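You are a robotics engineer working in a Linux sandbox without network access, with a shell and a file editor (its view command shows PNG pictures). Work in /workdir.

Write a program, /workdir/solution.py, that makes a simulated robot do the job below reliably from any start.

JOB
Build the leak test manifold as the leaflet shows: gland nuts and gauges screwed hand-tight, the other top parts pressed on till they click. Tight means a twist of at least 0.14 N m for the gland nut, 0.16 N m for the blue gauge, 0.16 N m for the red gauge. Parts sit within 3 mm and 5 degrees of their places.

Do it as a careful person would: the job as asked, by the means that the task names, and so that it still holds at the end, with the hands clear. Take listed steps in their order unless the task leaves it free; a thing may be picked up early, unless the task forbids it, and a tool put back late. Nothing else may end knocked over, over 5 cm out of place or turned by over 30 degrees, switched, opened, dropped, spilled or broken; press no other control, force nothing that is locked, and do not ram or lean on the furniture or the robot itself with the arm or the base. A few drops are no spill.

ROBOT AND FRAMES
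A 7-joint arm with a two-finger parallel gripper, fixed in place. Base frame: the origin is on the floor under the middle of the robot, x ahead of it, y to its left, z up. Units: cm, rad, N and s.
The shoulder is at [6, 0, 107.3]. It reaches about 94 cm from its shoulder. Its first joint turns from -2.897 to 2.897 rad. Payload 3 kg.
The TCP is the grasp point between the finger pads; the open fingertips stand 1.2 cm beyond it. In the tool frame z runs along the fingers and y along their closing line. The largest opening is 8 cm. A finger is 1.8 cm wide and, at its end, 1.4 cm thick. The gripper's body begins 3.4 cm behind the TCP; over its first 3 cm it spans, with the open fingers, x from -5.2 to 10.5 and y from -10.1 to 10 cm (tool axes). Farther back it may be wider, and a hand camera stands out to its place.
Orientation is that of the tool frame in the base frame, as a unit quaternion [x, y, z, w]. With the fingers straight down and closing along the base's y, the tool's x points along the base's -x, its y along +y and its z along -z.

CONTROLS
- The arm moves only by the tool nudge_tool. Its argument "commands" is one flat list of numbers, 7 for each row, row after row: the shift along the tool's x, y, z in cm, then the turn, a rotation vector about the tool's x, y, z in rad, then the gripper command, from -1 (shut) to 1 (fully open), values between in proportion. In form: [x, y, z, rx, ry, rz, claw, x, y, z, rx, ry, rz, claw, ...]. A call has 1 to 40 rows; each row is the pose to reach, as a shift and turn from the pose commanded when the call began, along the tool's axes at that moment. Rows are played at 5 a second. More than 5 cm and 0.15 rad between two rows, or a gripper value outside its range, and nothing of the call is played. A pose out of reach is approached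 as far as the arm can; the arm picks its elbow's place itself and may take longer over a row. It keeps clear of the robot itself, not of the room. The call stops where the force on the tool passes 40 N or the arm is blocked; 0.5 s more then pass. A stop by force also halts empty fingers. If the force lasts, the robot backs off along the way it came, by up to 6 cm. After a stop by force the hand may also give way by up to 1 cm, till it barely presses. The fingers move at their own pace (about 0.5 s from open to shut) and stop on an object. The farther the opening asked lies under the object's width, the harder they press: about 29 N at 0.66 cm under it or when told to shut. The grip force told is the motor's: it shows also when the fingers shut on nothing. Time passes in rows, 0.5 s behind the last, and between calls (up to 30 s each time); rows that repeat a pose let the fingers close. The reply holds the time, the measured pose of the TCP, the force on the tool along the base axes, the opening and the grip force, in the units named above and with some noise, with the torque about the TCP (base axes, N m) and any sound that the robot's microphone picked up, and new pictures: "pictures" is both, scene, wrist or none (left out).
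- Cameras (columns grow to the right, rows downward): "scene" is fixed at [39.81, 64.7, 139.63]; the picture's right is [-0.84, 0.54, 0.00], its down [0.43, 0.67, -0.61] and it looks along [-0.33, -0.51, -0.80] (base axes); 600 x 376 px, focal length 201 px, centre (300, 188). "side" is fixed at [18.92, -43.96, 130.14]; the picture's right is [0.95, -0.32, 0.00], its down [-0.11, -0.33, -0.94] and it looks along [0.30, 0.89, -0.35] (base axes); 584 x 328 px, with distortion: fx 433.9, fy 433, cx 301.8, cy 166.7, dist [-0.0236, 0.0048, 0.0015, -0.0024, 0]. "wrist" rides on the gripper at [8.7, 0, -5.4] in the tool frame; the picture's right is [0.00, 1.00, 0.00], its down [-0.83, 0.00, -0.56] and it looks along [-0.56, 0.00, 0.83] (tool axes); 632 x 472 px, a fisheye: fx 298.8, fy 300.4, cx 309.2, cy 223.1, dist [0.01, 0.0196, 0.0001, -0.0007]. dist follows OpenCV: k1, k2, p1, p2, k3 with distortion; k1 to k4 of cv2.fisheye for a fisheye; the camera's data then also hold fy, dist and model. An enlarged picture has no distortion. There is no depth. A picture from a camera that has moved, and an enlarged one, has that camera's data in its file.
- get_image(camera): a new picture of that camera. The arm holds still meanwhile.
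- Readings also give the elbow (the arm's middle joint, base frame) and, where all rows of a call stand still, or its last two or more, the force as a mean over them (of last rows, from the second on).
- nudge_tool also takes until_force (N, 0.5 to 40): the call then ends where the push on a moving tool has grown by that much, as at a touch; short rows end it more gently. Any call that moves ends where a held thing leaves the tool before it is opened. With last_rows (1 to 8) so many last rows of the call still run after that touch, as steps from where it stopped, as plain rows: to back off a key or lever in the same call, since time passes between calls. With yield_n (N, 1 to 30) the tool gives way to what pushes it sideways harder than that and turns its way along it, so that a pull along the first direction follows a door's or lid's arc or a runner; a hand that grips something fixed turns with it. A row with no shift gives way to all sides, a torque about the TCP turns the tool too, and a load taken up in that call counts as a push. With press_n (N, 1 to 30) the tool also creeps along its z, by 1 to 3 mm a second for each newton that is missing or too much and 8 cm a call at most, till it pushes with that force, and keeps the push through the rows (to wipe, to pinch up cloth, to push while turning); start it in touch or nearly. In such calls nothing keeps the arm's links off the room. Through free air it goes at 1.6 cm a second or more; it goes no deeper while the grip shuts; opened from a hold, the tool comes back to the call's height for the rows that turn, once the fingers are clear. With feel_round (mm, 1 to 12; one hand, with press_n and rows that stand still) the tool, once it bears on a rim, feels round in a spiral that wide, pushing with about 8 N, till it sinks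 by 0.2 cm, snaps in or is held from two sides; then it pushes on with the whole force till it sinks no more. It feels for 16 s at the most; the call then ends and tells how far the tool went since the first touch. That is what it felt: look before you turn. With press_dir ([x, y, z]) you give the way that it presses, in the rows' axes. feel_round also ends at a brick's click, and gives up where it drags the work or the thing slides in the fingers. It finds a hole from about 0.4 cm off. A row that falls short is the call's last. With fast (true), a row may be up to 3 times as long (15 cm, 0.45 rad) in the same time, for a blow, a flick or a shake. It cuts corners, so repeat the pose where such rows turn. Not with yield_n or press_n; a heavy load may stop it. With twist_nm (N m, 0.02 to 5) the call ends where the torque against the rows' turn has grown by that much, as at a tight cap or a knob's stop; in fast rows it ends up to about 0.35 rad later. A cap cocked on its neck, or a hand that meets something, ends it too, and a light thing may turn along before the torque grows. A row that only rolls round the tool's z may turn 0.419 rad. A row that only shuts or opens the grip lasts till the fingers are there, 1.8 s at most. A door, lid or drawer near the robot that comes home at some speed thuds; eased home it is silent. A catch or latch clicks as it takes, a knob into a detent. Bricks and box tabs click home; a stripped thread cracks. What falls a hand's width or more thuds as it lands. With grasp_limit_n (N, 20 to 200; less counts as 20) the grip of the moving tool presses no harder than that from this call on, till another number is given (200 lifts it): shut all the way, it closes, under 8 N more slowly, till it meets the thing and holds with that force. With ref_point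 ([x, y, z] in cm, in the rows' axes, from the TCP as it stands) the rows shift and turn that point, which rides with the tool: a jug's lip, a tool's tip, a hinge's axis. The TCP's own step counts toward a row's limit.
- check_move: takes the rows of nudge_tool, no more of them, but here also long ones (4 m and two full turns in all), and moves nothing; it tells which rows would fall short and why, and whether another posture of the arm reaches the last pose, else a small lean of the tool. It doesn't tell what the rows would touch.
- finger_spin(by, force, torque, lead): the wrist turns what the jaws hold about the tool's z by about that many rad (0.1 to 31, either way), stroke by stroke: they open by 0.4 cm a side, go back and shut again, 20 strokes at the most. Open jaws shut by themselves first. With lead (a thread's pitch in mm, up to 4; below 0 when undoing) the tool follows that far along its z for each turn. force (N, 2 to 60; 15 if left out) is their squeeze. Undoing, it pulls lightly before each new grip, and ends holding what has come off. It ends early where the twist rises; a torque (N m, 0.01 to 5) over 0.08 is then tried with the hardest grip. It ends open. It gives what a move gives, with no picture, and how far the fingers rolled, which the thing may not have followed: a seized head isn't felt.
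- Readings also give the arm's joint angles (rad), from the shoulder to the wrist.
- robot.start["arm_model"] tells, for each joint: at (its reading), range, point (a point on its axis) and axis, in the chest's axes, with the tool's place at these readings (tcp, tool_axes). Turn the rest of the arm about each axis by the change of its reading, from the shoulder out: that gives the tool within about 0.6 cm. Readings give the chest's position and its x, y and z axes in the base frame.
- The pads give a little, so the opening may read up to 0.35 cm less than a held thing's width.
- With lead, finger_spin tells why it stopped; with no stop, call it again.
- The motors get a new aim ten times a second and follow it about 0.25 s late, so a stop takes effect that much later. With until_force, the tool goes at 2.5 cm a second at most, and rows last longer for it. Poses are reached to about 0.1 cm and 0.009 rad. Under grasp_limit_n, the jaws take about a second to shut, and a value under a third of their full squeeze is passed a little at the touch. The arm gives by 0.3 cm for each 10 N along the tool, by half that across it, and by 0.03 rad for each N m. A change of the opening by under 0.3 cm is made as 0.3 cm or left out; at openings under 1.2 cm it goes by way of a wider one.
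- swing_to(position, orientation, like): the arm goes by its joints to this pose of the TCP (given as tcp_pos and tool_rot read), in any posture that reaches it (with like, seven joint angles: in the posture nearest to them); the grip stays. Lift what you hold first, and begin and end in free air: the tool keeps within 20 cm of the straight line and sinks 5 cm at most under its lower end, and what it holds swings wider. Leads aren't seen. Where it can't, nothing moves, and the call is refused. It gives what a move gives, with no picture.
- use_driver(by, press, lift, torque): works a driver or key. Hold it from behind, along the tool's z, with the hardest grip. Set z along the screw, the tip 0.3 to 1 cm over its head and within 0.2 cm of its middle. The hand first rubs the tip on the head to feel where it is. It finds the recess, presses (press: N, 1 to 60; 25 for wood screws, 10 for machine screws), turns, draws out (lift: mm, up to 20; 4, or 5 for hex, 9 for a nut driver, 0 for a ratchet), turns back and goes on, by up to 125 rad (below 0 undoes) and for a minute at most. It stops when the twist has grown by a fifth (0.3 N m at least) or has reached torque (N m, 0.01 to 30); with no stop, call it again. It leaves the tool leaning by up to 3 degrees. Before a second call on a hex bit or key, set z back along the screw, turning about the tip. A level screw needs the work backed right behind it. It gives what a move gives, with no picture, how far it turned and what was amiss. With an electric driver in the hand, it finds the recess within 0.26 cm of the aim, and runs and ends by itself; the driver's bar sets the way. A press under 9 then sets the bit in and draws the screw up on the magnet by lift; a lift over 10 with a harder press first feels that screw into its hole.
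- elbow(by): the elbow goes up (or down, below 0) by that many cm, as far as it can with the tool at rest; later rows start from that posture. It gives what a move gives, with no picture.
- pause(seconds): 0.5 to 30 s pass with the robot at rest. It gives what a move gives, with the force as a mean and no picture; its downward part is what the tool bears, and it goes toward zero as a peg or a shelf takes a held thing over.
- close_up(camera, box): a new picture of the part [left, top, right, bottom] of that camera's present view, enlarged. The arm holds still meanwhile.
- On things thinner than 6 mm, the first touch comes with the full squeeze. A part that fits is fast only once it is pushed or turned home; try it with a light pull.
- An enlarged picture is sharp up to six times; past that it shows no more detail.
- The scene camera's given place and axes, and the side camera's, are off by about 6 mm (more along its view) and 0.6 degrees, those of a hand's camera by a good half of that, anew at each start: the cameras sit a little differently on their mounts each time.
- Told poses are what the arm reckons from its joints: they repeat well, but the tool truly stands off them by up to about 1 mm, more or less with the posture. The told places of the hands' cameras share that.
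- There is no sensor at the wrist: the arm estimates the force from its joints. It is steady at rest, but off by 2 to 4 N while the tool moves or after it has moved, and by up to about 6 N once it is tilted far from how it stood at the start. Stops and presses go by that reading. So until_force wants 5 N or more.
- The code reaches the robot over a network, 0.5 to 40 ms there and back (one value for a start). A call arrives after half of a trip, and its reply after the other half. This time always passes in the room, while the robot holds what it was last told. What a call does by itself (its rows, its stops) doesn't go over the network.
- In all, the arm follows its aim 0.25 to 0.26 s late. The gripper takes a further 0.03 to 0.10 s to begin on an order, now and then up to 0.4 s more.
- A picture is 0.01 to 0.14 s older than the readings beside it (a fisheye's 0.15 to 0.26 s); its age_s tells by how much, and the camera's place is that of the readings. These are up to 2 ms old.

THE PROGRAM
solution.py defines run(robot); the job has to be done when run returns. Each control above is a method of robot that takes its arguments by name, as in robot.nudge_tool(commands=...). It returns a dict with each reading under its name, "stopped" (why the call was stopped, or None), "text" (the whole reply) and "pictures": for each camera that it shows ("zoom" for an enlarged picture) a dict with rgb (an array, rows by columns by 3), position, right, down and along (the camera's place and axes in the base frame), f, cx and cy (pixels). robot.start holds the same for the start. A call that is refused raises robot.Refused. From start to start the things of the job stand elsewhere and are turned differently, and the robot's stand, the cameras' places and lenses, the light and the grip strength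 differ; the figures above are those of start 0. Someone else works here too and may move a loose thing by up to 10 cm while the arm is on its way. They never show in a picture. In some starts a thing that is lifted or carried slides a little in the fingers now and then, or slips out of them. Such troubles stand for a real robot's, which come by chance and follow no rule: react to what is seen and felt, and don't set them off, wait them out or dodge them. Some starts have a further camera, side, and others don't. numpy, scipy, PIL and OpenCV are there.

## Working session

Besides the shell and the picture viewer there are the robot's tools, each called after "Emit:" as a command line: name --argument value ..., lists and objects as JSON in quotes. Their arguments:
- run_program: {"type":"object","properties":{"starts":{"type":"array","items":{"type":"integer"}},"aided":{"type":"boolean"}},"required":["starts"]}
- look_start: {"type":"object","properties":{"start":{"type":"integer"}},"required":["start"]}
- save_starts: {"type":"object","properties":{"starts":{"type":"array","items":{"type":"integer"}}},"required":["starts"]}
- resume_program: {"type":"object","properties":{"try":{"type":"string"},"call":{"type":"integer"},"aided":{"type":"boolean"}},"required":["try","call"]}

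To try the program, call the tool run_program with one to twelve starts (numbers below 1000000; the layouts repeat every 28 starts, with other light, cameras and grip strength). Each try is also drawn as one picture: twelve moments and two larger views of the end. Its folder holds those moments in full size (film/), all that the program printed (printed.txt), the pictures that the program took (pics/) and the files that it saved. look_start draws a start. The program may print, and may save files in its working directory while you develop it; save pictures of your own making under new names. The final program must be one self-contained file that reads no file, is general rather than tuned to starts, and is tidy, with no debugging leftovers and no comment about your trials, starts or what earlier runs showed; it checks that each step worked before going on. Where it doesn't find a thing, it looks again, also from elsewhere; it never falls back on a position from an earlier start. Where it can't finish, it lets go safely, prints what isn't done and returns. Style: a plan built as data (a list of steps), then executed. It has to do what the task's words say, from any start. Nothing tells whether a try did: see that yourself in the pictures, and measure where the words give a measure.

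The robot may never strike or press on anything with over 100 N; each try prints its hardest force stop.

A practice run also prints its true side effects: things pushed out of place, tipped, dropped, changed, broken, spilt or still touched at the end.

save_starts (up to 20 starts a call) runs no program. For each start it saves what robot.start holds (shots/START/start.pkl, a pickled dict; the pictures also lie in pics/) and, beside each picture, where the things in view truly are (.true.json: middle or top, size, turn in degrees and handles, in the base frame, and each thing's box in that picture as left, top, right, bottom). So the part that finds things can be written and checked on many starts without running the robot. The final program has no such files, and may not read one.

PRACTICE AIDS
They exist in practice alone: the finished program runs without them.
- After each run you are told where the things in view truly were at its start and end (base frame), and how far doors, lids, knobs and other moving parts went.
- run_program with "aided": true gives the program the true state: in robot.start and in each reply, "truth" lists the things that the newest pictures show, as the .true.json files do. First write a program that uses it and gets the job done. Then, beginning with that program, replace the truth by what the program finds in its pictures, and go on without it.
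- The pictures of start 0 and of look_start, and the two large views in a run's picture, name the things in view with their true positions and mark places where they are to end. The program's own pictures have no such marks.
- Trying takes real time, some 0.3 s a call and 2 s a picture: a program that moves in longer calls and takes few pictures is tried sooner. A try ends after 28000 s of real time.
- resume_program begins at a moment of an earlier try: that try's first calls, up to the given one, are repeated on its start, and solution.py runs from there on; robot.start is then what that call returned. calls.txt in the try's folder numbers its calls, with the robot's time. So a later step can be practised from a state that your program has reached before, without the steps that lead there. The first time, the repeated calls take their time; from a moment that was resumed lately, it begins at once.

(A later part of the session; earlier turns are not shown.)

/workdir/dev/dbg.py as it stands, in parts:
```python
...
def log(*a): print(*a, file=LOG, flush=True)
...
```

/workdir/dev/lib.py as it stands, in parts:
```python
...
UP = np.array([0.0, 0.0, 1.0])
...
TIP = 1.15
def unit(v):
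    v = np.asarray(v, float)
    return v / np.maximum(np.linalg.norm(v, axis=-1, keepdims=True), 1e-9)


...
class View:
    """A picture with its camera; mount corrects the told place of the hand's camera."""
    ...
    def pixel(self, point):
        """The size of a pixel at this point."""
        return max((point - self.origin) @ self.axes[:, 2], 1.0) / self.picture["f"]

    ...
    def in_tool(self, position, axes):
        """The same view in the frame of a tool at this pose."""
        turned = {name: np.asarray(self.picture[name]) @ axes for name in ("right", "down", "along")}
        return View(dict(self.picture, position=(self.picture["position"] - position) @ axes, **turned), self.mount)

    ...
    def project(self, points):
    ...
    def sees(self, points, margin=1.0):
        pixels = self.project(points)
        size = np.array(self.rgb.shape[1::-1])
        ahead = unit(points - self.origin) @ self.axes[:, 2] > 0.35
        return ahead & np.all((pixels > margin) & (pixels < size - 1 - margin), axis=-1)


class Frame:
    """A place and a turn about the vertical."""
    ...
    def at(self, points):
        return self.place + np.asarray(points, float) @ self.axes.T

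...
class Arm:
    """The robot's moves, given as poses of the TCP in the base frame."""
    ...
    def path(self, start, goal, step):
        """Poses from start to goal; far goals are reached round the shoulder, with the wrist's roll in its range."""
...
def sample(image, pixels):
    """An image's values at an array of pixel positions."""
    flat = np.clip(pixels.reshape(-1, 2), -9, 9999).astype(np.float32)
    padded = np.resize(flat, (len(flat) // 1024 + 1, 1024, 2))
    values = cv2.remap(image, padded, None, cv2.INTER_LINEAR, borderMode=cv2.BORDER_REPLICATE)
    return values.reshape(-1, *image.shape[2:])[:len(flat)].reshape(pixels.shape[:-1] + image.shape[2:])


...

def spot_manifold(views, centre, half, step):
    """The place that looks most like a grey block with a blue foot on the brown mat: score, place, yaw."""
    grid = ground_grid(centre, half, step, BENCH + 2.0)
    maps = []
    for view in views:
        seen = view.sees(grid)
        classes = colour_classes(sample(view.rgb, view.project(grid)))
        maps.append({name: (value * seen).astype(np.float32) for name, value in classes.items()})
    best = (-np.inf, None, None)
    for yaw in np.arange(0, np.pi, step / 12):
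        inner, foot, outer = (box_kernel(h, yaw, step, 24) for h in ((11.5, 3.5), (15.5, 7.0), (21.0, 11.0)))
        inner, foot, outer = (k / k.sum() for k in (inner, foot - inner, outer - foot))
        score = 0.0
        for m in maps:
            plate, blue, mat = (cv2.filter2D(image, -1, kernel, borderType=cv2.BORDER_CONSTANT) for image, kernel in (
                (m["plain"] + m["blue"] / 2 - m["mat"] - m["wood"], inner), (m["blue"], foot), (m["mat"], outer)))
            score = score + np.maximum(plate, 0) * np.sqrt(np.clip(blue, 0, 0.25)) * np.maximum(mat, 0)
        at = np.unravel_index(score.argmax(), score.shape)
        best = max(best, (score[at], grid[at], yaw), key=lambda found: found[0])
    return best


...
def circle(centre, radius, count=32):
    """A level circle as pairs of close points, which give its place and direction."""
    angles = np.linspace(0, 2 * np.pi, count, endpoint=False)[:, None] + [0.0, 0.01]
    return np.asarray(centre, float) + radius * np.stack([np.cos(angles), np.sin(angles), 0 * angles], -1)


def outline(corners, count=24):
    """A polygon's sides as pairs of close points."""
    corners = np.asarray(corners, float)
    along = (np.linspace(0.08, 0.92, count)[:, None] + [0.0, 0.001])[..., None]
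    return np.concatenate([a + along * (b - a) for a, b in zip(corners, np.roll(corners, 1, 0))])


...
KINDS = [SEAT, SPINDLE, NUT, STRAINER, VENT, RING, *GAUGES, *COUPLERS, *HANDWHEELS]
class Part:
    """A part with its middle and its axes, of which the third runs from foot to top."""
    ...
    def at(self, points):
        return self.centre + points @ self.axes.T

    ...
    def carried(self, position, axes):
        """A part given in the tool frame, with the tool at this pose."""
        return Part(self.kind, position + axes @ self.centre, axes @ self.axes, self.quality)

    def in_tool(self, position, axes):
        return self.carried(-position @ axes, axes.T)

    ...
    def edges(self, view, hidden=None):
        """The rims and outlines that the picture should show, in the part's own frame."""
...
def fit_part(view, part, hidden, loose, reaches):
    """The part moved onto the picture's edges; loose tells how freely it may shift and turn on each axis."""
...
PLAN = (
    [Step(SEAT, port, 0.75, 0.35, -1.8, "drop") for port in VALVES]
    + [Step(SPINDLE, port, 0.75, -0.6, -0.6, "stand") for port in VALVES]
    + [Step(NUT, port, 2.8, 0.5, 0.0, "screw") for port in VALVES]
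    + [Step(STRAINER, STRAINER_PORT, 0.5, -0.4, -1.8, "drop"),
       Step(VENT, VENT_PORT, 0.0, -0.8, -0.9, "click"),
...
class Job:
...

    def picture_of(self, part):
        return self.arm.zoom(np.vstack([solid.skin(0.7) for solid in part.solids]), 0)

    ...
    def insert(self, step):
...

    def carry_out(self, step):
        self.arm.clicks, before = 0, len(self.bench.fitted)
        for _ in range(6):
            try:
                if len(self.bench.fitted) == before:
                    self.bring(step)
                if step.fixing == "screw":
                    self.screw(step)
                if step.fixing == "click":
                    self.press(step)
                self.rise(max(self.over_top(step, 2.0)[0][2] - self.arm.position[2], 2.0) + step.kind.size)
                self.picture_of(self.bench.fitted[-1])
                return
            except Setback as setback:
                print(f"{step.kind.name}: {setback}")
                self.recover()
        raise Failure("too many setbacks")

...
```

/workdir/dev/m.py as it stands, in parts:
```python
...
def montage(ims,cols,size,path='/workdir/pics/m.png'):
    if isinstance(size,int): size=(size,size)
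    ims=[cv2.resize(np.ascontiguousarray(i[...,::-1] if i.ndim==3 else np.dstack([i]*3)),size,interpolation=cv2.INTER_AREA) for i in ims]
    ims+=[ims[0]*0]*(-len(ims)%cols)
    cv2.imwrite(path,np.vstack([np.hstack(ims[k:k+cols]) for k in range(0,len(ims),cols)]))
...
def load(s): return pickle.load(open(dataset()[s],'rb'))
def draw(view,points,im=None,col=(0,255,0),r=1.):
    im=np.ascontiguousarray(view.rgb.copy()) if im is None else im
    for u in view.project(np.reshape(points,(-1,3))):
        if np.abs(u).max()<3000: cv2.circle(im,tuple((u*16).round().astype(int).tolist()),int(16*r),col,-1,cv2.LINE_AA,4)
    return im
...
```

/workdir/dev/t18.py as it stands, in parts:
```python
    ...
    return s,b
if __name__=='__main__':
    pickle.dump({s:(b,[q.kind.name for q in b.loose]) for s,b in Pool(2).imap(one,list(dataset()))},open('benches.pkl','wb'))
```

Emit:
resume_program --try "022_start1" --call 20 --aided true

```text
start 1: the program ran to its end; ended at 399 s after 255 calls; force stops 6, the hardest at 40 N; side effects: tm seat is still touched; picture: runs/023_start1/film.png
truly, at the start (base frame, cm): valve seat middle [47.6, 17.8, 84.8], turned -129.0 degrees; valve spindle middle [37.0, 18.4, 85.9], turned 33.0 degrees; valve seat middle [28.2, 31.7, 84.8], turned -167.0 degrees; valve spindle middle [51.2, 16.5, 85.9], turned 141.0 degrees; valve seat middle [34.2, 38.4, 84.8], turned -63.0 degrees; valve spindle middle [45.3, 12.3, 85.9], turned 135.0 degrees; gauze strainer middle [21.7, 46.5, 85.2], turned -97.0 degrees; gland nut middle [29.0, 42.4, 84.9], turned 39.0 degrees; gland nut middle [35.8, 51.8, 84.9], turned 158.0 degrees; gland nut middle [33.0, 46.2, 84.9], turned 40.0 degrees; sight ring middle [40.3, 22.1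, 84.9], turned 12.0 degrees; safety vent middle [54.0, 13.7, 84.9], turned 139.0 degrees; blue gauge middle [74.8, 15.5, 86.4], turned -48.0 degrees; red gauge middle [58.8, 0.5, 86.4], turned -31.0 degrees; blue coupler middle [46.6, 24.9, 85.4], turned -67.0 degrees; red coupler middle [34.4, 27.6, 85.5], turned 24.0 degrees
truly, at the end (base frame, cm): valve seat middle [47.6, 17.8, 84.8], turned -129.0 degrees; valve spindle middle [37.0, 18.4, 85.9], turned 33.0 degrees; valve seat middle [28.2, 31.7, 84.8], turned -167.0 degrees; valve spindle middle [51.2, 16.5, 85.9], turned 141.0 degrees; valve seat middle [42.9, 37.3, 89.7], turned -66.0 degrees; valve spindle middle [45.3, 12.3, 85.9], turned 135.0 degrees; gauze strainer middle [21.7, 46.5, 85.2], turned -97.0 degrees; gland nut middle [29.0, 42.4, 84.9], turned 39.0 degrees; gland nut middle [35.8, 51.8, 84.9], turned 158.0 degrees; gland nut middle [33.0, 46.2, 84.9], turned 40.0 degrees; sight ring middle [40.3, 22.1, 84.9], turned 12.0 degrees; safety vent middle [54.0, 13.7, 84.9], turned 139.0 degrees; blue gauge middle [74.8, 15.5, 86.4], turned -48.0 degrees; red gauge middle [58.8, 0.5, 86.4], turned -31.0 degrees; blue coupler middle [46.6, 24.9, 85.4], turned -67.0 degrees; red coupler middle [34.4, 27.6, 85.5], turned 24.0 degrees
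```

```bash
cd /workdir && grep -E "RES|hold|aim|pick|limit" runs/023_start1/log.txt | cut -c1-200; grep -A12 "RES rim" runs/023_start1/log.txt | sed -n 1,10p | cut -c1-200
```

```text
  pick pitch 0 lean 0 cost 1.8 w 1.40 held [0.   0.   1.05] 
  hold [-0.03  0.    1.02] tilt 0 seen [0.09 0.04 1.02] q0.00 true [0.1  0.04 1.02] tilt 0
  hold [-0.03  0.    1.02] tilt 0 seen [0.1  0.06 1.02] q0.00 true [0.06 0.06 1.05] tilt 0
aim [42.92 37.14 90.57] [[-1. -0.  0.]
RES rim [-0.09 -0.08  0.46]
RES rim [-0.02  0.04  0.34]
RES rim [-0.03  0.07  0.35]
RES rim [0.   0.08 0.32]
RES rim [-0.05 -0.15  0.46]
RES direct [0.05 0.01 0.13]
RES direct [0.04 0.05 0.11]
RES rim [0.07 0.11 0.27]
RES rim [ 0.01 -0.04  0.35]
RES direct [0.06 0.04 0.11]
RES direct [0.05 0.05 0.13]
     #100 nudge until_f=7 [42.97, 37.22, 90.7] F [0.4, 2.7, 0.2] w 1.23 row 7: the force on the tool passed its limit at 40 N (the readings are from after the stop) 
RES direct [0.05 0.08 0.13]
RES rim [ 0.09 -0.05  0.33]
RES direct [0.12 0.07 0.12]
RES direct [0.12 0.06 0.12]
RES rim [0.1  0.06 0.25]
  hold [-0.03  0.    1.02] tilt 0 seen [0.08 0.06 1.02] q0.00 true [0.01 0.1  1.02] tilt 1
RES direct [0.13 0.04 0.12]
RES {'press_n': 8, 'feel_round': 3.5} [0.   0.09 0.3 ] -> [0.1  0.09 0.16] IN 6.2  it sank and bears again, or is held from t
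RES {'press_n': 8, 'feel_round': 3.5} [ 0.06 -0.04  0.32] -> [0.03 0.07 0.12] IN 6.7  it sank and bears again, or is held from t
     #144 nudge press_n=8 feel_ro=3.5 [42.97, 37.24, 90.7] F [-0.5, 2.1, -1.1] w 1.23 row 3: the force on the tool passed its limit at 40 N (the readings are from after the stop) {'the tool went ': [-
RES {'press_n': 8, 'feel_round': 3.5} [0.08 0.14 0.28] -> [0.05 0.1  0.13] IN 1.1  the force on the tool passed its limit at 
RES {'press_n': 8, 'feel_round': 3.5} [-0.24 -0.02  0.43] -> [0.14 0.06 0.1 ] IN 9.6  it sank and bears again, or is held from t
RES {'press_n': 8, 'feel_round': 3.5} [ 0.17 -0.    0.34] -> [0.09 0.02 0.12] IN 6.9  it sank and bears again, or is held from t
RES {'press_n': 8, 'feel_round': 3.5} [0.11 0.19 0.35] -> [0.1  0.1  0.12] IN 5.7  it sank and bears again, or is held from t
RES {'press_n': 8, 'feel_round': 3.5} [-0.1  -0.22  0.45] -> [0.08 0.02 0.12] IN 6.5  it sank and bears again, or is held from t
  hold [-0.03  0.    1.02] tilt 0 seen [0.11 0.01 1.02] q0.00 true [0.1  0.04 0.99] tilt 1
     #178 nudge until_f=7 [43.03, 37.17, 90.7] F [0.5, 2.7, -0.7] w 1.23 row 7: the force on the tool passed its limit at 40 N (the readings are from after the stop) 
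RES direct [0.11 0.03 0.13]
     #185 nudge press_n=8 feel_ro=2 [42.98, 37.23, 90.68] F [-1.2, 1.5, 1.0] w 1.23 row 3: the force on the tool passed its limit at 40 N (the readings are from after the stop) 
RES {'press_n': 8, 'feel_round': 2} [0.02 0.13 0.32] -> [0.06 0.09 0.11] IN 1.0  the force on the tool passed its limit at 
RES {'press_n': 8, 'feel_round': 2} [0.05 0.01 0.28] -> [0.13 0.1  0.11] IN 4.8  it sank and bears again, or is held from t
RES {'press_n': 8, 'feel_round': 2} [0.12 0.14 0.28] -> [0.09 0.02 0.1 ] IN 6.7  it sank and bears again, or is held from t
RES {'press_n': 8, 'feel_round': 2} [-0.16 -0.03  0.43] -> [0.07 0.01 0.13] IN 11.5  it sank and bears again, or is held from t
RES {'press_n': 8, 'feel_round': 2} [ 0.17 -0.02  0.35] -> [0.06 0.06 0.1 ] IN 6.9  it sank and bears again, or is held from t
     #220 nudge press_n=8 feel_ro=2 [42.97, 37.2, 90.69] F [1.2, 0.7, 0.2] w 1.23 row 3: the force on the tool passed its limit at 40 N (the readings are from after the stop) {'the tool went ': [0.09,
RES {'press_n': 8, 'feel_round': 2} [-0.05  0.29  0.41] -> [0.05 0.06 0.12] IN 3.3  the force on the tool passed its limit at 
RES {'press_n': 8, 'feel_round': 2} [-0.09 -0.22  0.43] -> [0.13 0.1  0.13] IN 9.5  it sank and bears again, or is held from t
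  hold [-0.03  0.    1.02] tilt 1 seen [0.07 0.04 1.02] q0.00 true [0.05 0.07 1.  ] tilt 2
RES direct [0.13 0.04 0.09]
RES {'press_n': 5, 'feel_round': 3} [0.05 0.1  0.27] -> [0.11 0.12 0.12] IN 4.9  it sank and bears again, or is held from t
     #242 nudge press_n=5 feel_ro=3 [43.01, 37.14, 90.68] F [0.0, 2.3, 0.7] w 1.23 row 3: the force on the tool passed its limit at 40 N (the readings are from after the stop) {'the tool went ': [0.01
RES {'press_n': 5, 'feel_round': 3} [ 0.07 -0.04  0.31] -> [ 0.09 -0.    0.11] IN 1.1  the force on the tool passed its limit at 
RES {'press_n': 5, 'feel_round': 3} [0.1  0.1  0.26] -> [0.14 0.08 0.1 ] IN 5.2  it sank and bears again, or is held from t
RES {'press_n': 5, 'feel_round': 3} [-0.19 -0.01  0.4 ] -> [0.11 0.13 0.12] IN 6.0  it sank and bears again, or is held from t
RES {'press_n': 5, 'feel_round': 3} [ 0.23 -0.14  0.42] -> [0.13 0.08 0.12] IN 5.8  it sank and bears again, or is held from t
RES {'press_n': 5, 'feel_round': 3} [-0.08  0.27  0.42] -> [0.06 0.01 0.14] IN 6.5  it sank and bears again, or is held from t
RES {'press_n': 5, 'feel_round': 3} [-0.04 -0.18  0.41] -> [0.14 0.12 0.12] IN 6.2  it sank and bears again, or is held from t
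  hold [-0.03  0.    1.02] tilt 0 seen [0.09 0.01 1.02] q0.00 true [0.16 0.05 0.99] tilt 1
RES rim [-0.09 -0.08  0.46]
     #43 nudge until_f=7 [42.9, 37.18, 90.91] F [-0.3, 2.7, 0.5] w 1.23 row 7: TOUCH 
RES rim [-0.02  0.04  0.34]
     #49 nudge until_f=7 [42.89, 37.21, 90.92] F [1.0, 1.8, 0.3] w 1.23 row 6: TOUCH 
RES rim [-0.03  0.07  0.35]
     #55 nudge until_f=7 [42.92, 37.22, 90.89] F [-0.7, 1.2, 0.9] w 1.23 row 7: TOUCH 
RES rim [0.   0.08 0.32]
     #61 nudge until_f=7 [42.87, 36.99, 91.03] F [1.9, 0.5, 0.8] w 1.23 row 5: TOUCH 
RES rim [-0.05 -0.15  0.46]
     #67 nudge until_f=7 [42.97, 37.15, 90.7] F [3.4, 3.3, 3.1] w 1.23  
```

```bash
cd /workdir && cat > /tmp/a.py <<'E'
import sys; sys.path.insert(0,'/workdir/dev')
from lib import *
from m import *
np.set_printoptions(precision=3,suppress=True,linewidth=200)
ims=[]
for run in ('022_start0','022_start1'):
    d=pickle.load(open(f'/workdir/runs/{run}/shots.pkl','rb'))
    print(d['start']['text'][:600] if run[-1]=='1' else '', d['start']['arm_model']['tcp'], Arm(type('R',(),dict(start=d['start']))).hand_length, Arm(type('R',(),dict(start=d['start']))).camera_at)
    for s in [s for s in d['shots'] if 'held' in s][:2]:
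        v=View(dict(s['pic'],rgb=cv2.imdecode(s['pic']['rgb'],1)),s['mount']).in_tool(*s['tcp'])
        w=s['width']
        P=np.vstack([outline([[.9,sg*w/2,1.15],[.9,sg*(w/2+.9),1.15],[.9,sg*(w/2+.9),-.65],[.9,sg*w/2,-.65]],8)[:,0] for sg in(-1,1)])
        v.rgb=(255*(v.rgb/255.)**.6).astype(np.uint8)
        ims.append(draw(v,P,r=1.5))
montage(ims,4,400)
E
rm -f pics/m.png; python3 /tmp/a.py
```

```text
 [6.78, 37.82, 11.71] 20.697578999999998 [ 8.653  0.021 -5.435]
clock: 0.0
tcp_pos: [34.31, 40.25, 116.12]
tool_rot: [0.002, 1.0, 0.0, -0.001]
ft_force: [0.0, 0.0, 0.0]
ft_torque: [0.0, 0.0, 0.0]
width: 8.01
grip_force: 0.1
joint angles: [0.927, -0.218, 0.03, 2.079, 0.007, 1.281, 0.956]
elbow: [6.6, 1.08, 139.89]
chest position: [0.0, 0.01, 107.32]
chest axes: [[1.0, -0.0002, 0.0], [0.0002, 1.0, 0.0], [0.0, 0.0, 1.0]] [34.26, 40.25, 8.82] 20.702261 [ 8.686  0.034 -5.46 ]
```

View /workdir/pics/m.png

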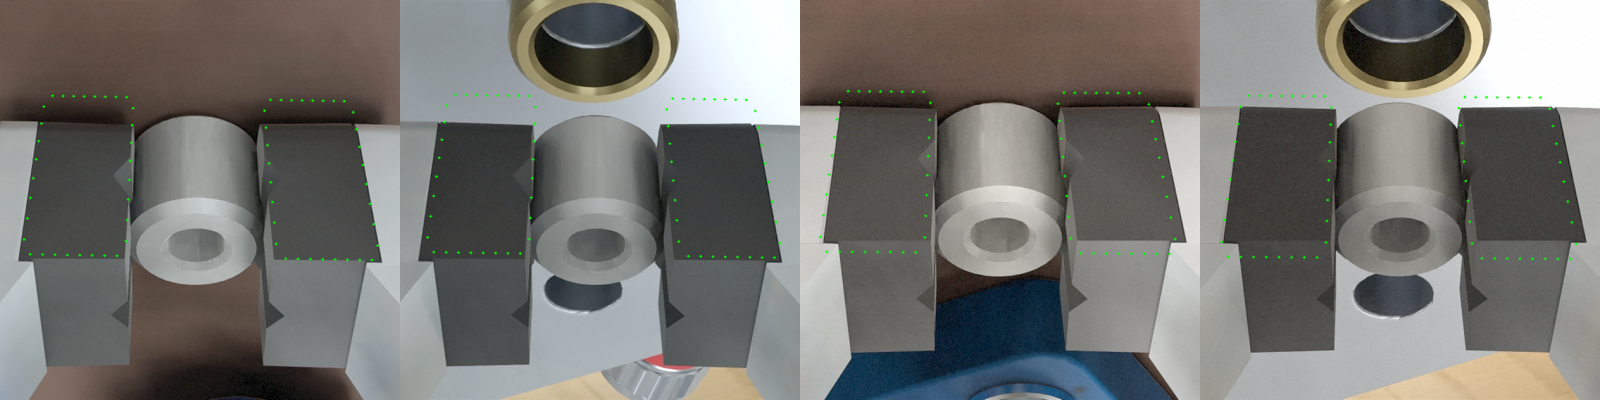

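```bash
cd /workdir
cat > dev/t25.py <<'E'
import sys; sys.path.insert(0,'/workdir/dev')
from lib import *
from m import *
d=pickle.load(open(f'/workdir/runs/{sys.argv[1]}/shots.pkl','rb')); F=Frame(*d['manifold']); ims=[]
want=[int(x) for x in sys.argv[2:]]
for s in d['shots']:
    if s['by'][-2:]==['carry_out','picture_of'] and s['step'] in want:
        st=PLAN[s['step']]
        v=View(dict(s['pic'],rgb=cv2.imdecode(s['pic']['rgb'],1)),s['mount'])
        p=Part(st.kind,F.at([*st.port[:2],st.home+st.kind.height/2]),np.eye(3))
        c=p.edges(v); v.rgb=(255*(v.rgb/255.)**.7).astype(np.uint8)
        ims.append(draw(v,p.at(c[:,0]),r=1.2))
montage(ims,4,480)
E
rm -f pics/m.png; python3 dev/t25.py 022_start0 0 3 6 9 10 11 12 14 15 16 17 18
```

```text
(no output)
```

View /workdir/pics/m.png

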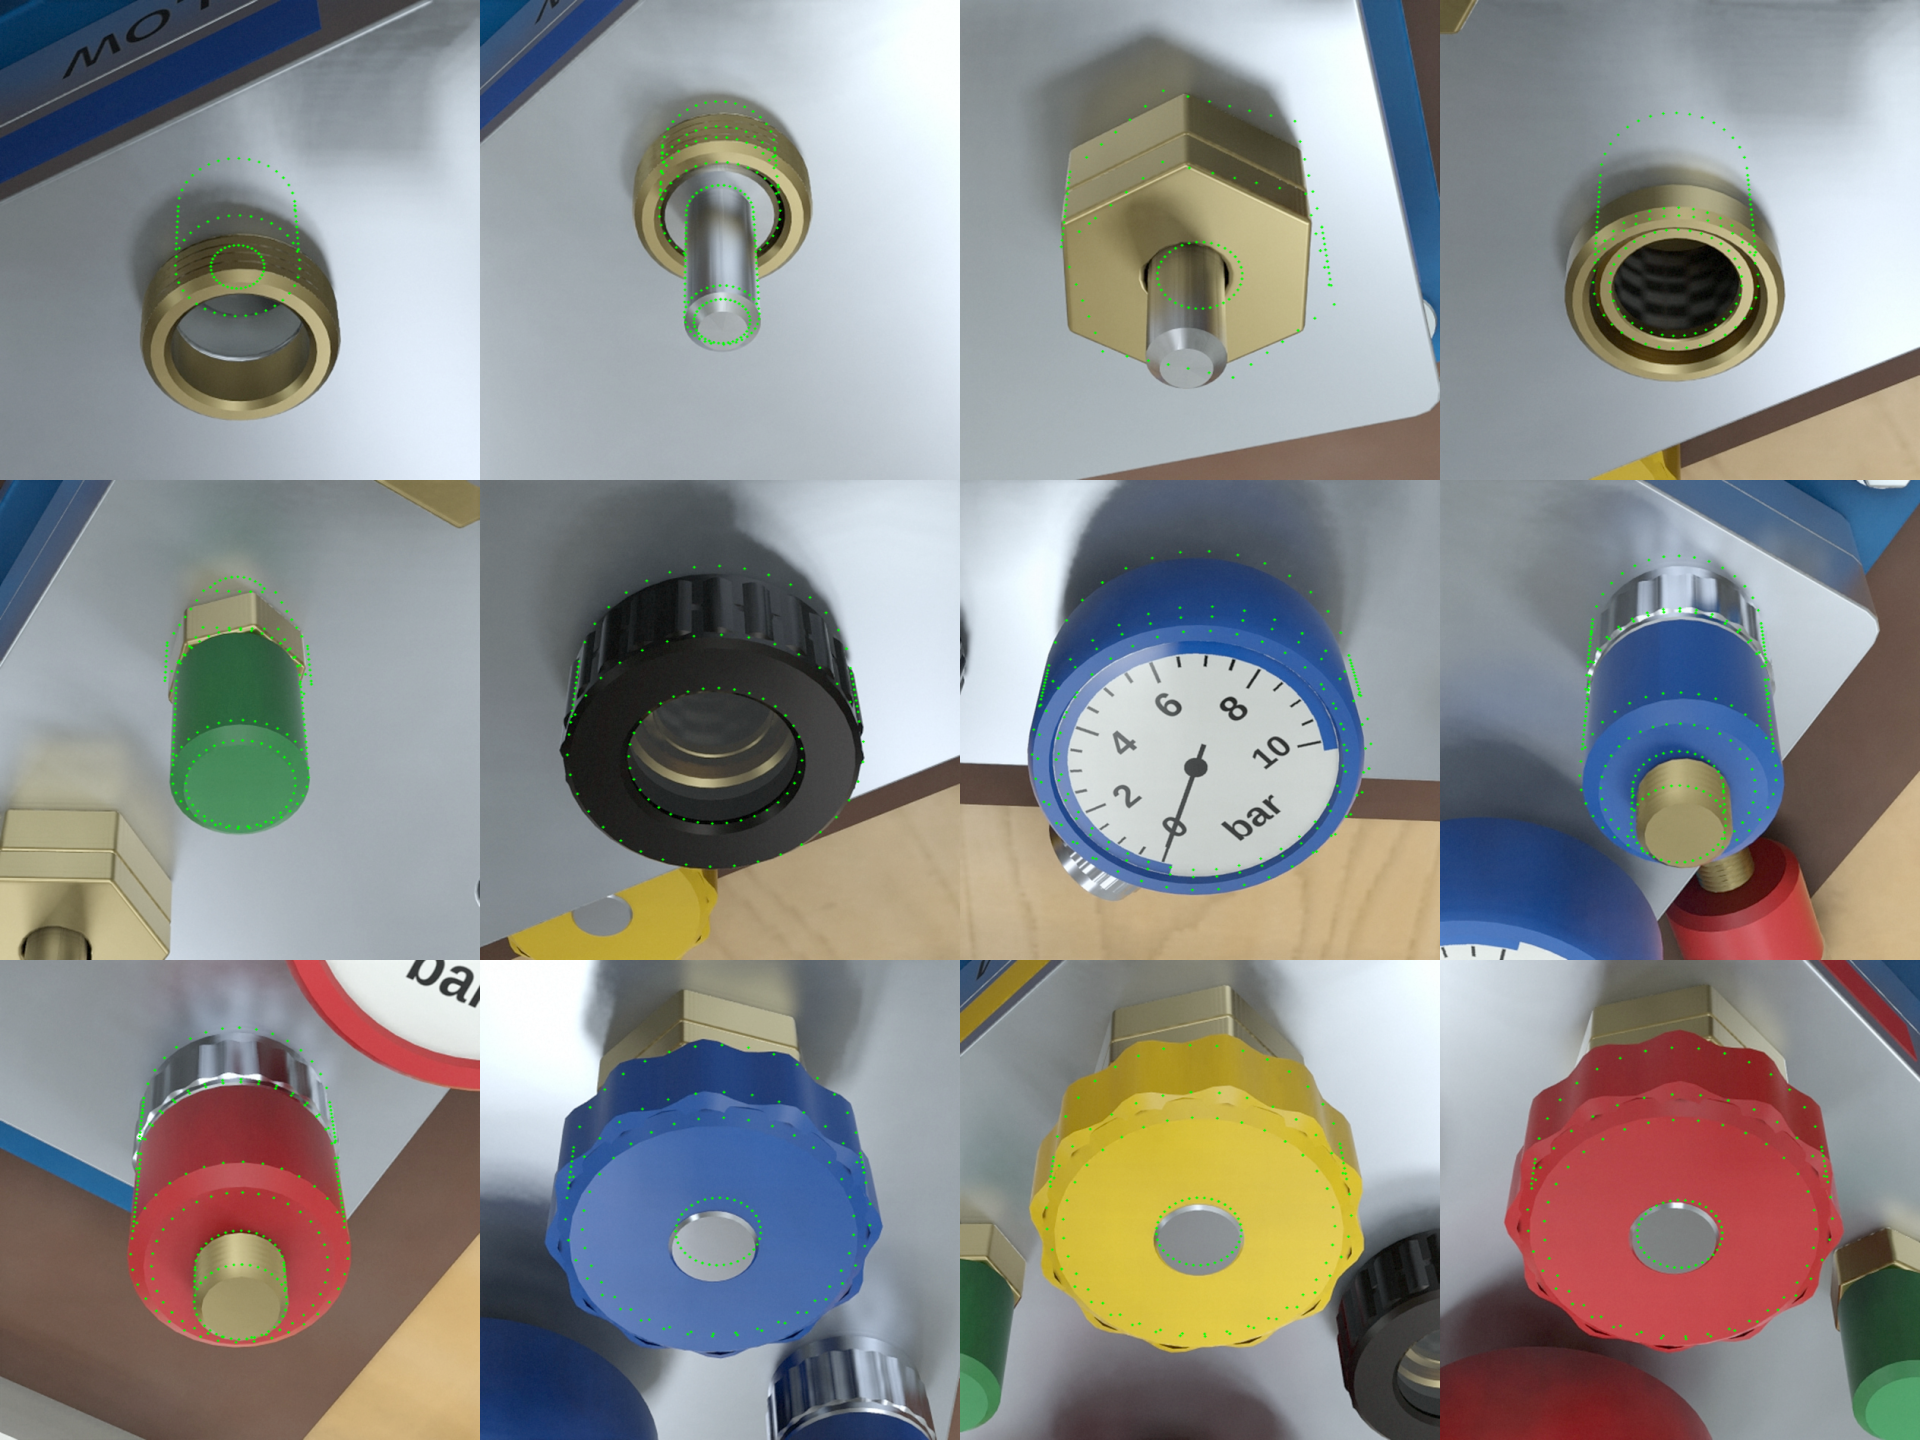

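```bash
cd /workdir && cat > dev/t26.py <<'E'
import sys; sys.path.insert(0,'/workdir/dev')
from lib import *
from m import *
K={k.name:k for k in KINDS}
def samples(runs):
    for run in runs:
        d=pickle.load(open(run+'/shots.pkl','rb')); F=Frame(*d['manifold'])
        for s in d['shots']:
            def view(): return View(dict(s['pic'],rgb=cv2.imdecode(s['pic']['rgb'],1)),s['mount'])
            if 'held' in s:
                yield Part(K[s['held'][0]],*s['held'][1:]).carried(*s['tcp']),view
            elif s['by'][-2:]==['carry_out','picture_of'] and s['step']>2:
                st=PLAN[s['step']]; yield Part(st.kind,F.at([*st.port[:2],st.home+st.kind.height/2]),np.eye(3)),view
            elif 'inspect' in s['by']:
                for t in s['truth'] or []:
                    if t['tilt']==0 and t['name'] in K and t['centre'][2]<87: yield Part(K[t['name']],t['centre'],np.eye(3)),view
if __name__=='__main__':
    names=sys.argv[2].split(','); H={}
    for p,view in samples(glob.glob('/workdir/runs/'+sys.argv[1])):
        key=next((n for n in names if n in p.kind.name),None)
        if key is None or p.tilt>.1: continue
        v=view()
        if not v.sees(p.centre,p.kind.size/v.pixel(p.centre)): continue
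        p=fit_part(v,p,None,np.array([.2,.2,.005,.005,.005,.3]),(.15,.08,.05))
        g=np.dstack([cv2.Sobel(np.log(v.shade),-1,dx,1-dx,scale=.125) for dx in (0,1)])
        rs=np.arange(.1,p.kind.radius+.35,.0125); hs=np.arange(-.2,p.kind.height+.3,.025)
        c=circle([0,0,0],1.,48)
        P=p.at(c[None,None]*rs[None,:,None,None,None]+UP*(hs[:,None,None,None,None]-p.kind.height/2))
        px=v.project(P); n=unit(px[...,1,:]-px[...,0,:])[...,::-1]*[1,-1]
        G=sample(g,px[...,0,:]); e=np.linalg.norm(G[...,:3]*n[...,:1]+G[...,3:]*n[...,1:],axis=-1)
        H.setdefault(key,[p.kind,rs,hs,[]])[3].append(np.minimum(e/.04,1).mean(-1))
    ims=[]
    for key,(kind,rs,hs,L) in H.items():
        h=np.mean(L,0); h=(h-h.min())/np.ptp(h); S=220 if kind.height<2.5 else 150
        im=cv2.applyColorMap((255*cv2.resize(h,None,fx=S*.0125,fy=S*.025)).astype(np.uint8),cv2.COLORMAP_INFERNO)[::-1].copy()
        xy=lambda r,z:(int((r-rs[0]+.006)*S),int(im.shape[0]-(z-hs[0]+.012)*S))
        for r,z in kind.profile: cv2.circle(im,xy(r,z),4,(0,255,0),1)
        for r in np.arange(.5,rs[-1],.5): cv2.putText(im,'|%.1f'%r,(xy(r,0)[0]-2,im.shape[0]-4),0,.4,(255,255,255))
        for z in np.arange(0,hs[-1],.5): cv2.putText(im,'_%.1f'%z,(0,xy(0,z)[1]),0,.4,(255,255,255))
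        cv2.putText(im,'%s %d'%(key,len(L)),(0,12),0,.5,(255,255,255))
        pk=(h==ndimage.maximum_filter(h,(9,9)))&(h>.45); print(key,[(round(float(rs[j]),2),round(float(hs[i]),2),round(float(h[i,j]),1)) for i,j in zip(*np.nonzero(pk))])
        ims.append(np.pad(im,((800-im.shape[0],0),(0,4),(0,0))))
    cv2.imwrite('/workdir/pics/m.png',np.hstack(ims))
E
rm -f pics/m.png; python3 dev/t26.py '022_*' seat,spindle,strainer,ring,wheel,gauge
```

```text
seat [(0.69, 0.15, 0.8), (0.51, 0.7, 0.5), (0.99, 1.0, 0.5), (0.1, 1.07, 0.6), (0.71, 1.17, 0.9), (0.29, 1.2, 1.0), (0.6, 1.27, 0.9), (0.27, 1.47, 0.5)]
spindle [(0.36, -0.2, 0.7), (0.1, -0.18, 0.7), (0.31, -0.08, 0.7), (0.46, -0.08, 0.7), (0.15, 0.02, 0.8), (0.55, 0.05, 0.7), (0.69, 0.2, 0.8), (0.1, 0.22, 0.8), (0.41, 0.3, 0.7), (0.29, 0.42, 0.7), (0.44, 0.57, 0.7), (0.7, 0.62, 0.9), (0.1, 0.82, 0.9), (0.69, 0.82, 0.8), (0.24, 0.87, 0.9), (0.5, 0.92, 0.8), (0.1, 1.07, 0.9), (0.26, 1.1, 0.8), (0.37, 1.3, 0.9), (0.69, 1.32, 1.0), (0.1, 1.35, 0.9), (1.01, 1.35, 0.5), (0.94, 1.47, 0.5), (0.84, 1.7, 0.6), (0.4, 1.85, 0.9), (0.4, 2.12, 0.8), (0.25, 2.52, 0.8), (0.39, 2.57, 0.8), (0.17, 2.7, 0.8), (0.19, 2.87, 0.8), (0.31, 3.02, 0.8), (0.4, 3.32, 0.9), (0.26, 3.45, 0.9)]
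strainer [(0.31, -0.2, 0.7), (0.44, -0.15, 0.8), (0.24, -0.0, 0.8), (0.3, 0.05, 0.8), (0.11, 0.07, 0.8), (0.7, 0.1, 0.7), (0.45, 0.22, 0.7), (0.69, 0.25, 0.7), (0.89, 0.25, 0.7), (0.54, 0.27, 0.7), (0.79, 0.37, 0.7), (0.46, 0.4, 0.7), (0.16, 0.42, 0.7), (0.91, 0.45, 0.7), (0.54, 0.5, 0.7), (0.25, 0.52, 0.7), (0.79, 0.55, 0.7), (0.31, 0.6, 0.7), (1.09, 0.62, 0.6), (0.1, 0.67, 0.8), (0.25, 0.75, 0.7), (0.79, 0.75, 0.7), (0.62, 0.8, 0.8), (0.1, 0.9, 0.8), (0.8, 0.9, 0.8), (0.37, 0.92, 0.7), (0.21, 1.0, 0.6), (0.67, 1.0, 0.8), (0.49, 1.07, 0.8), (0.11, 1.12, 0.6), (0.57, 1.15, 0.8), (0.46, 1.22, 0.8), (0.22, 1.3, 0.7), (0.54, 1.3, 0.8), (0.14, 1.37, 0.7), (0.34, 1.4, 0.8), (0.87, 1.4, 0.8), (0.64, 1.42, 0.8), (0.1, 1.5, 0.7), (0.9, 1.52, 0.8), (0.41, 1.57, 0.8), (0.51, 1.62, 0.8), (0.62, 1.65, 0.8), (0.8, 1.65, 0.8), (0.7, 1.75, 0.8), (0.55, 1.8, 0.8), (0.21, 1.9, 0.8), (0.65, 1.92, 0.8), (0.79, 1.97, 0.8), (0.56, 2.0, 0.8), (0.69, 2.05, 0.8), (0.9, 2.07, 0.8), (0.62, 2.1, 0.8), (0.1, 2.12, 0.9), (0.42, 2.2, 0.8), (0.67, 2.22, 1.0), (0.84, 2.22, 0.9), (0.32, 2.25, 0.8), (0.21, 2.35, 0.8), (0.47, 2.37, 0.8), (0.1, 2.4, 0.8)]
ring [(0.61, -0.2, 0.6), (0.34, -0.18, 0.6), (1.34, -0.18, 0.7), (0.42, -0.15, 0.6), (0.55, -0.15, 0.6), (0.76, -0.13, 0.6), (0.85, -0.13, 0.6), (0.22, -0.1, 0.6), (1.12, -0.1, 0.7), (0.16, -0.08, 0.6), (1.02, -0.08, 0.6), (1.47, -0.08, 0.8), (0.1, -0.03, 0.6), (0.89, 0.02, 0.6), (1.55, 0.02, 0.8), (0.97, 0.07, 0.6), (1.32, 0.1, 0.7), (0.59, 0.17, 0.5), (1.12, 0.2, 0.7), (1.56, 0.2, 0.8), (0.1, 0.22, 0.5), (0.71, 0.22, 0.5), (1.32, 0.3, 0.7), (1.19, 0.32, 0.7), (0.99, 0.35, 0.5), (1.31, 0.42, 0.7), (0.86, 0.45, 0.5), (0.72, 0.47, 0.6), (1.49, 0.47, 0.7), (1.64, 0.5, 0.7), (1.42, 0.52, 0.7), (1.56, 0.55, 0.7), (0.79, 0.57, 0.5), (1.09, 0.57, 0.6), (1.29, 0.6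, 0.6), (1.22, 0.72, 0.6), (1.29, 0.72, 0.6), (1.67, 0.72, 0.8), (1.86, 0.8, 0.7), (1.04, 0.9, 0.6), (1.55, 0.9, 0.7), (1.25, 0.95, 0.6), (0.95, 1.0, 0.6), (1.42, 1.0, 0.7), (0.85, 1.02, 0.6), (1.57, 1.02, 0.7), (1.67, 1.05, 0.8), (0.91, 1.37, 1.0), (1.62, 1.4, 0.9), (0.99, 1.45, 1.0), (1.54, 1.47, 0.8), (0.77, 1.6, 0.6), (0.5, 1.67, 0.5)]
gauge [(2.57, 2.17, 0.6), (2.64, 3.15, 0.5), (2.62, 3.4, 0.5), (2.67, 3.55, 0.5), (2.61, 3.92, 0.5), (2.71, 3.95, 0.5), (1.24, 4.2, 0.5), (0.17, 4.22, 1.0), (1.99, 4.22, 0.7), (2.2, 4.22, 0.8), (2.25, 4.35, 0.9), (2.49, 4.35, 0.9), (2.12, 4.52, 0.6)]
wheel [(0.75, -0.2, 0.5), (1.06, -0.2, 0.5), (1.35, -0.2, 0.5), (0.9, -0.18, 0.5), (1.15, -0.15, 0.5), (0.82, -0.13, 0.5), (1.46, -0.1, 0.5), (1.59, -0.03, 0.5), (1.34, -0.0, 0.5), (1.41, 0.12, 0.5), (1.9, 0.15, 0.5), (1.82, 0.22, 0.5), (0.1, 0.35, 0.6), (1.61, 0.35, 0.5), (0.21, 0.45, 0.5), (0.14, 0.52, 0.5), (1.81, 0.65, 0.7), (1.87, 0.85, 0.7), (1.89, 1.12, 0.6), (2.0, 1.27, 0.5), (0.1, 1.65, 0.6), (0.29, 1.77, 0.6), (1.75, 1.82, 0.9), (1.61, 1.92, 0.8), (0.47, 2.0, 1.0)]
```

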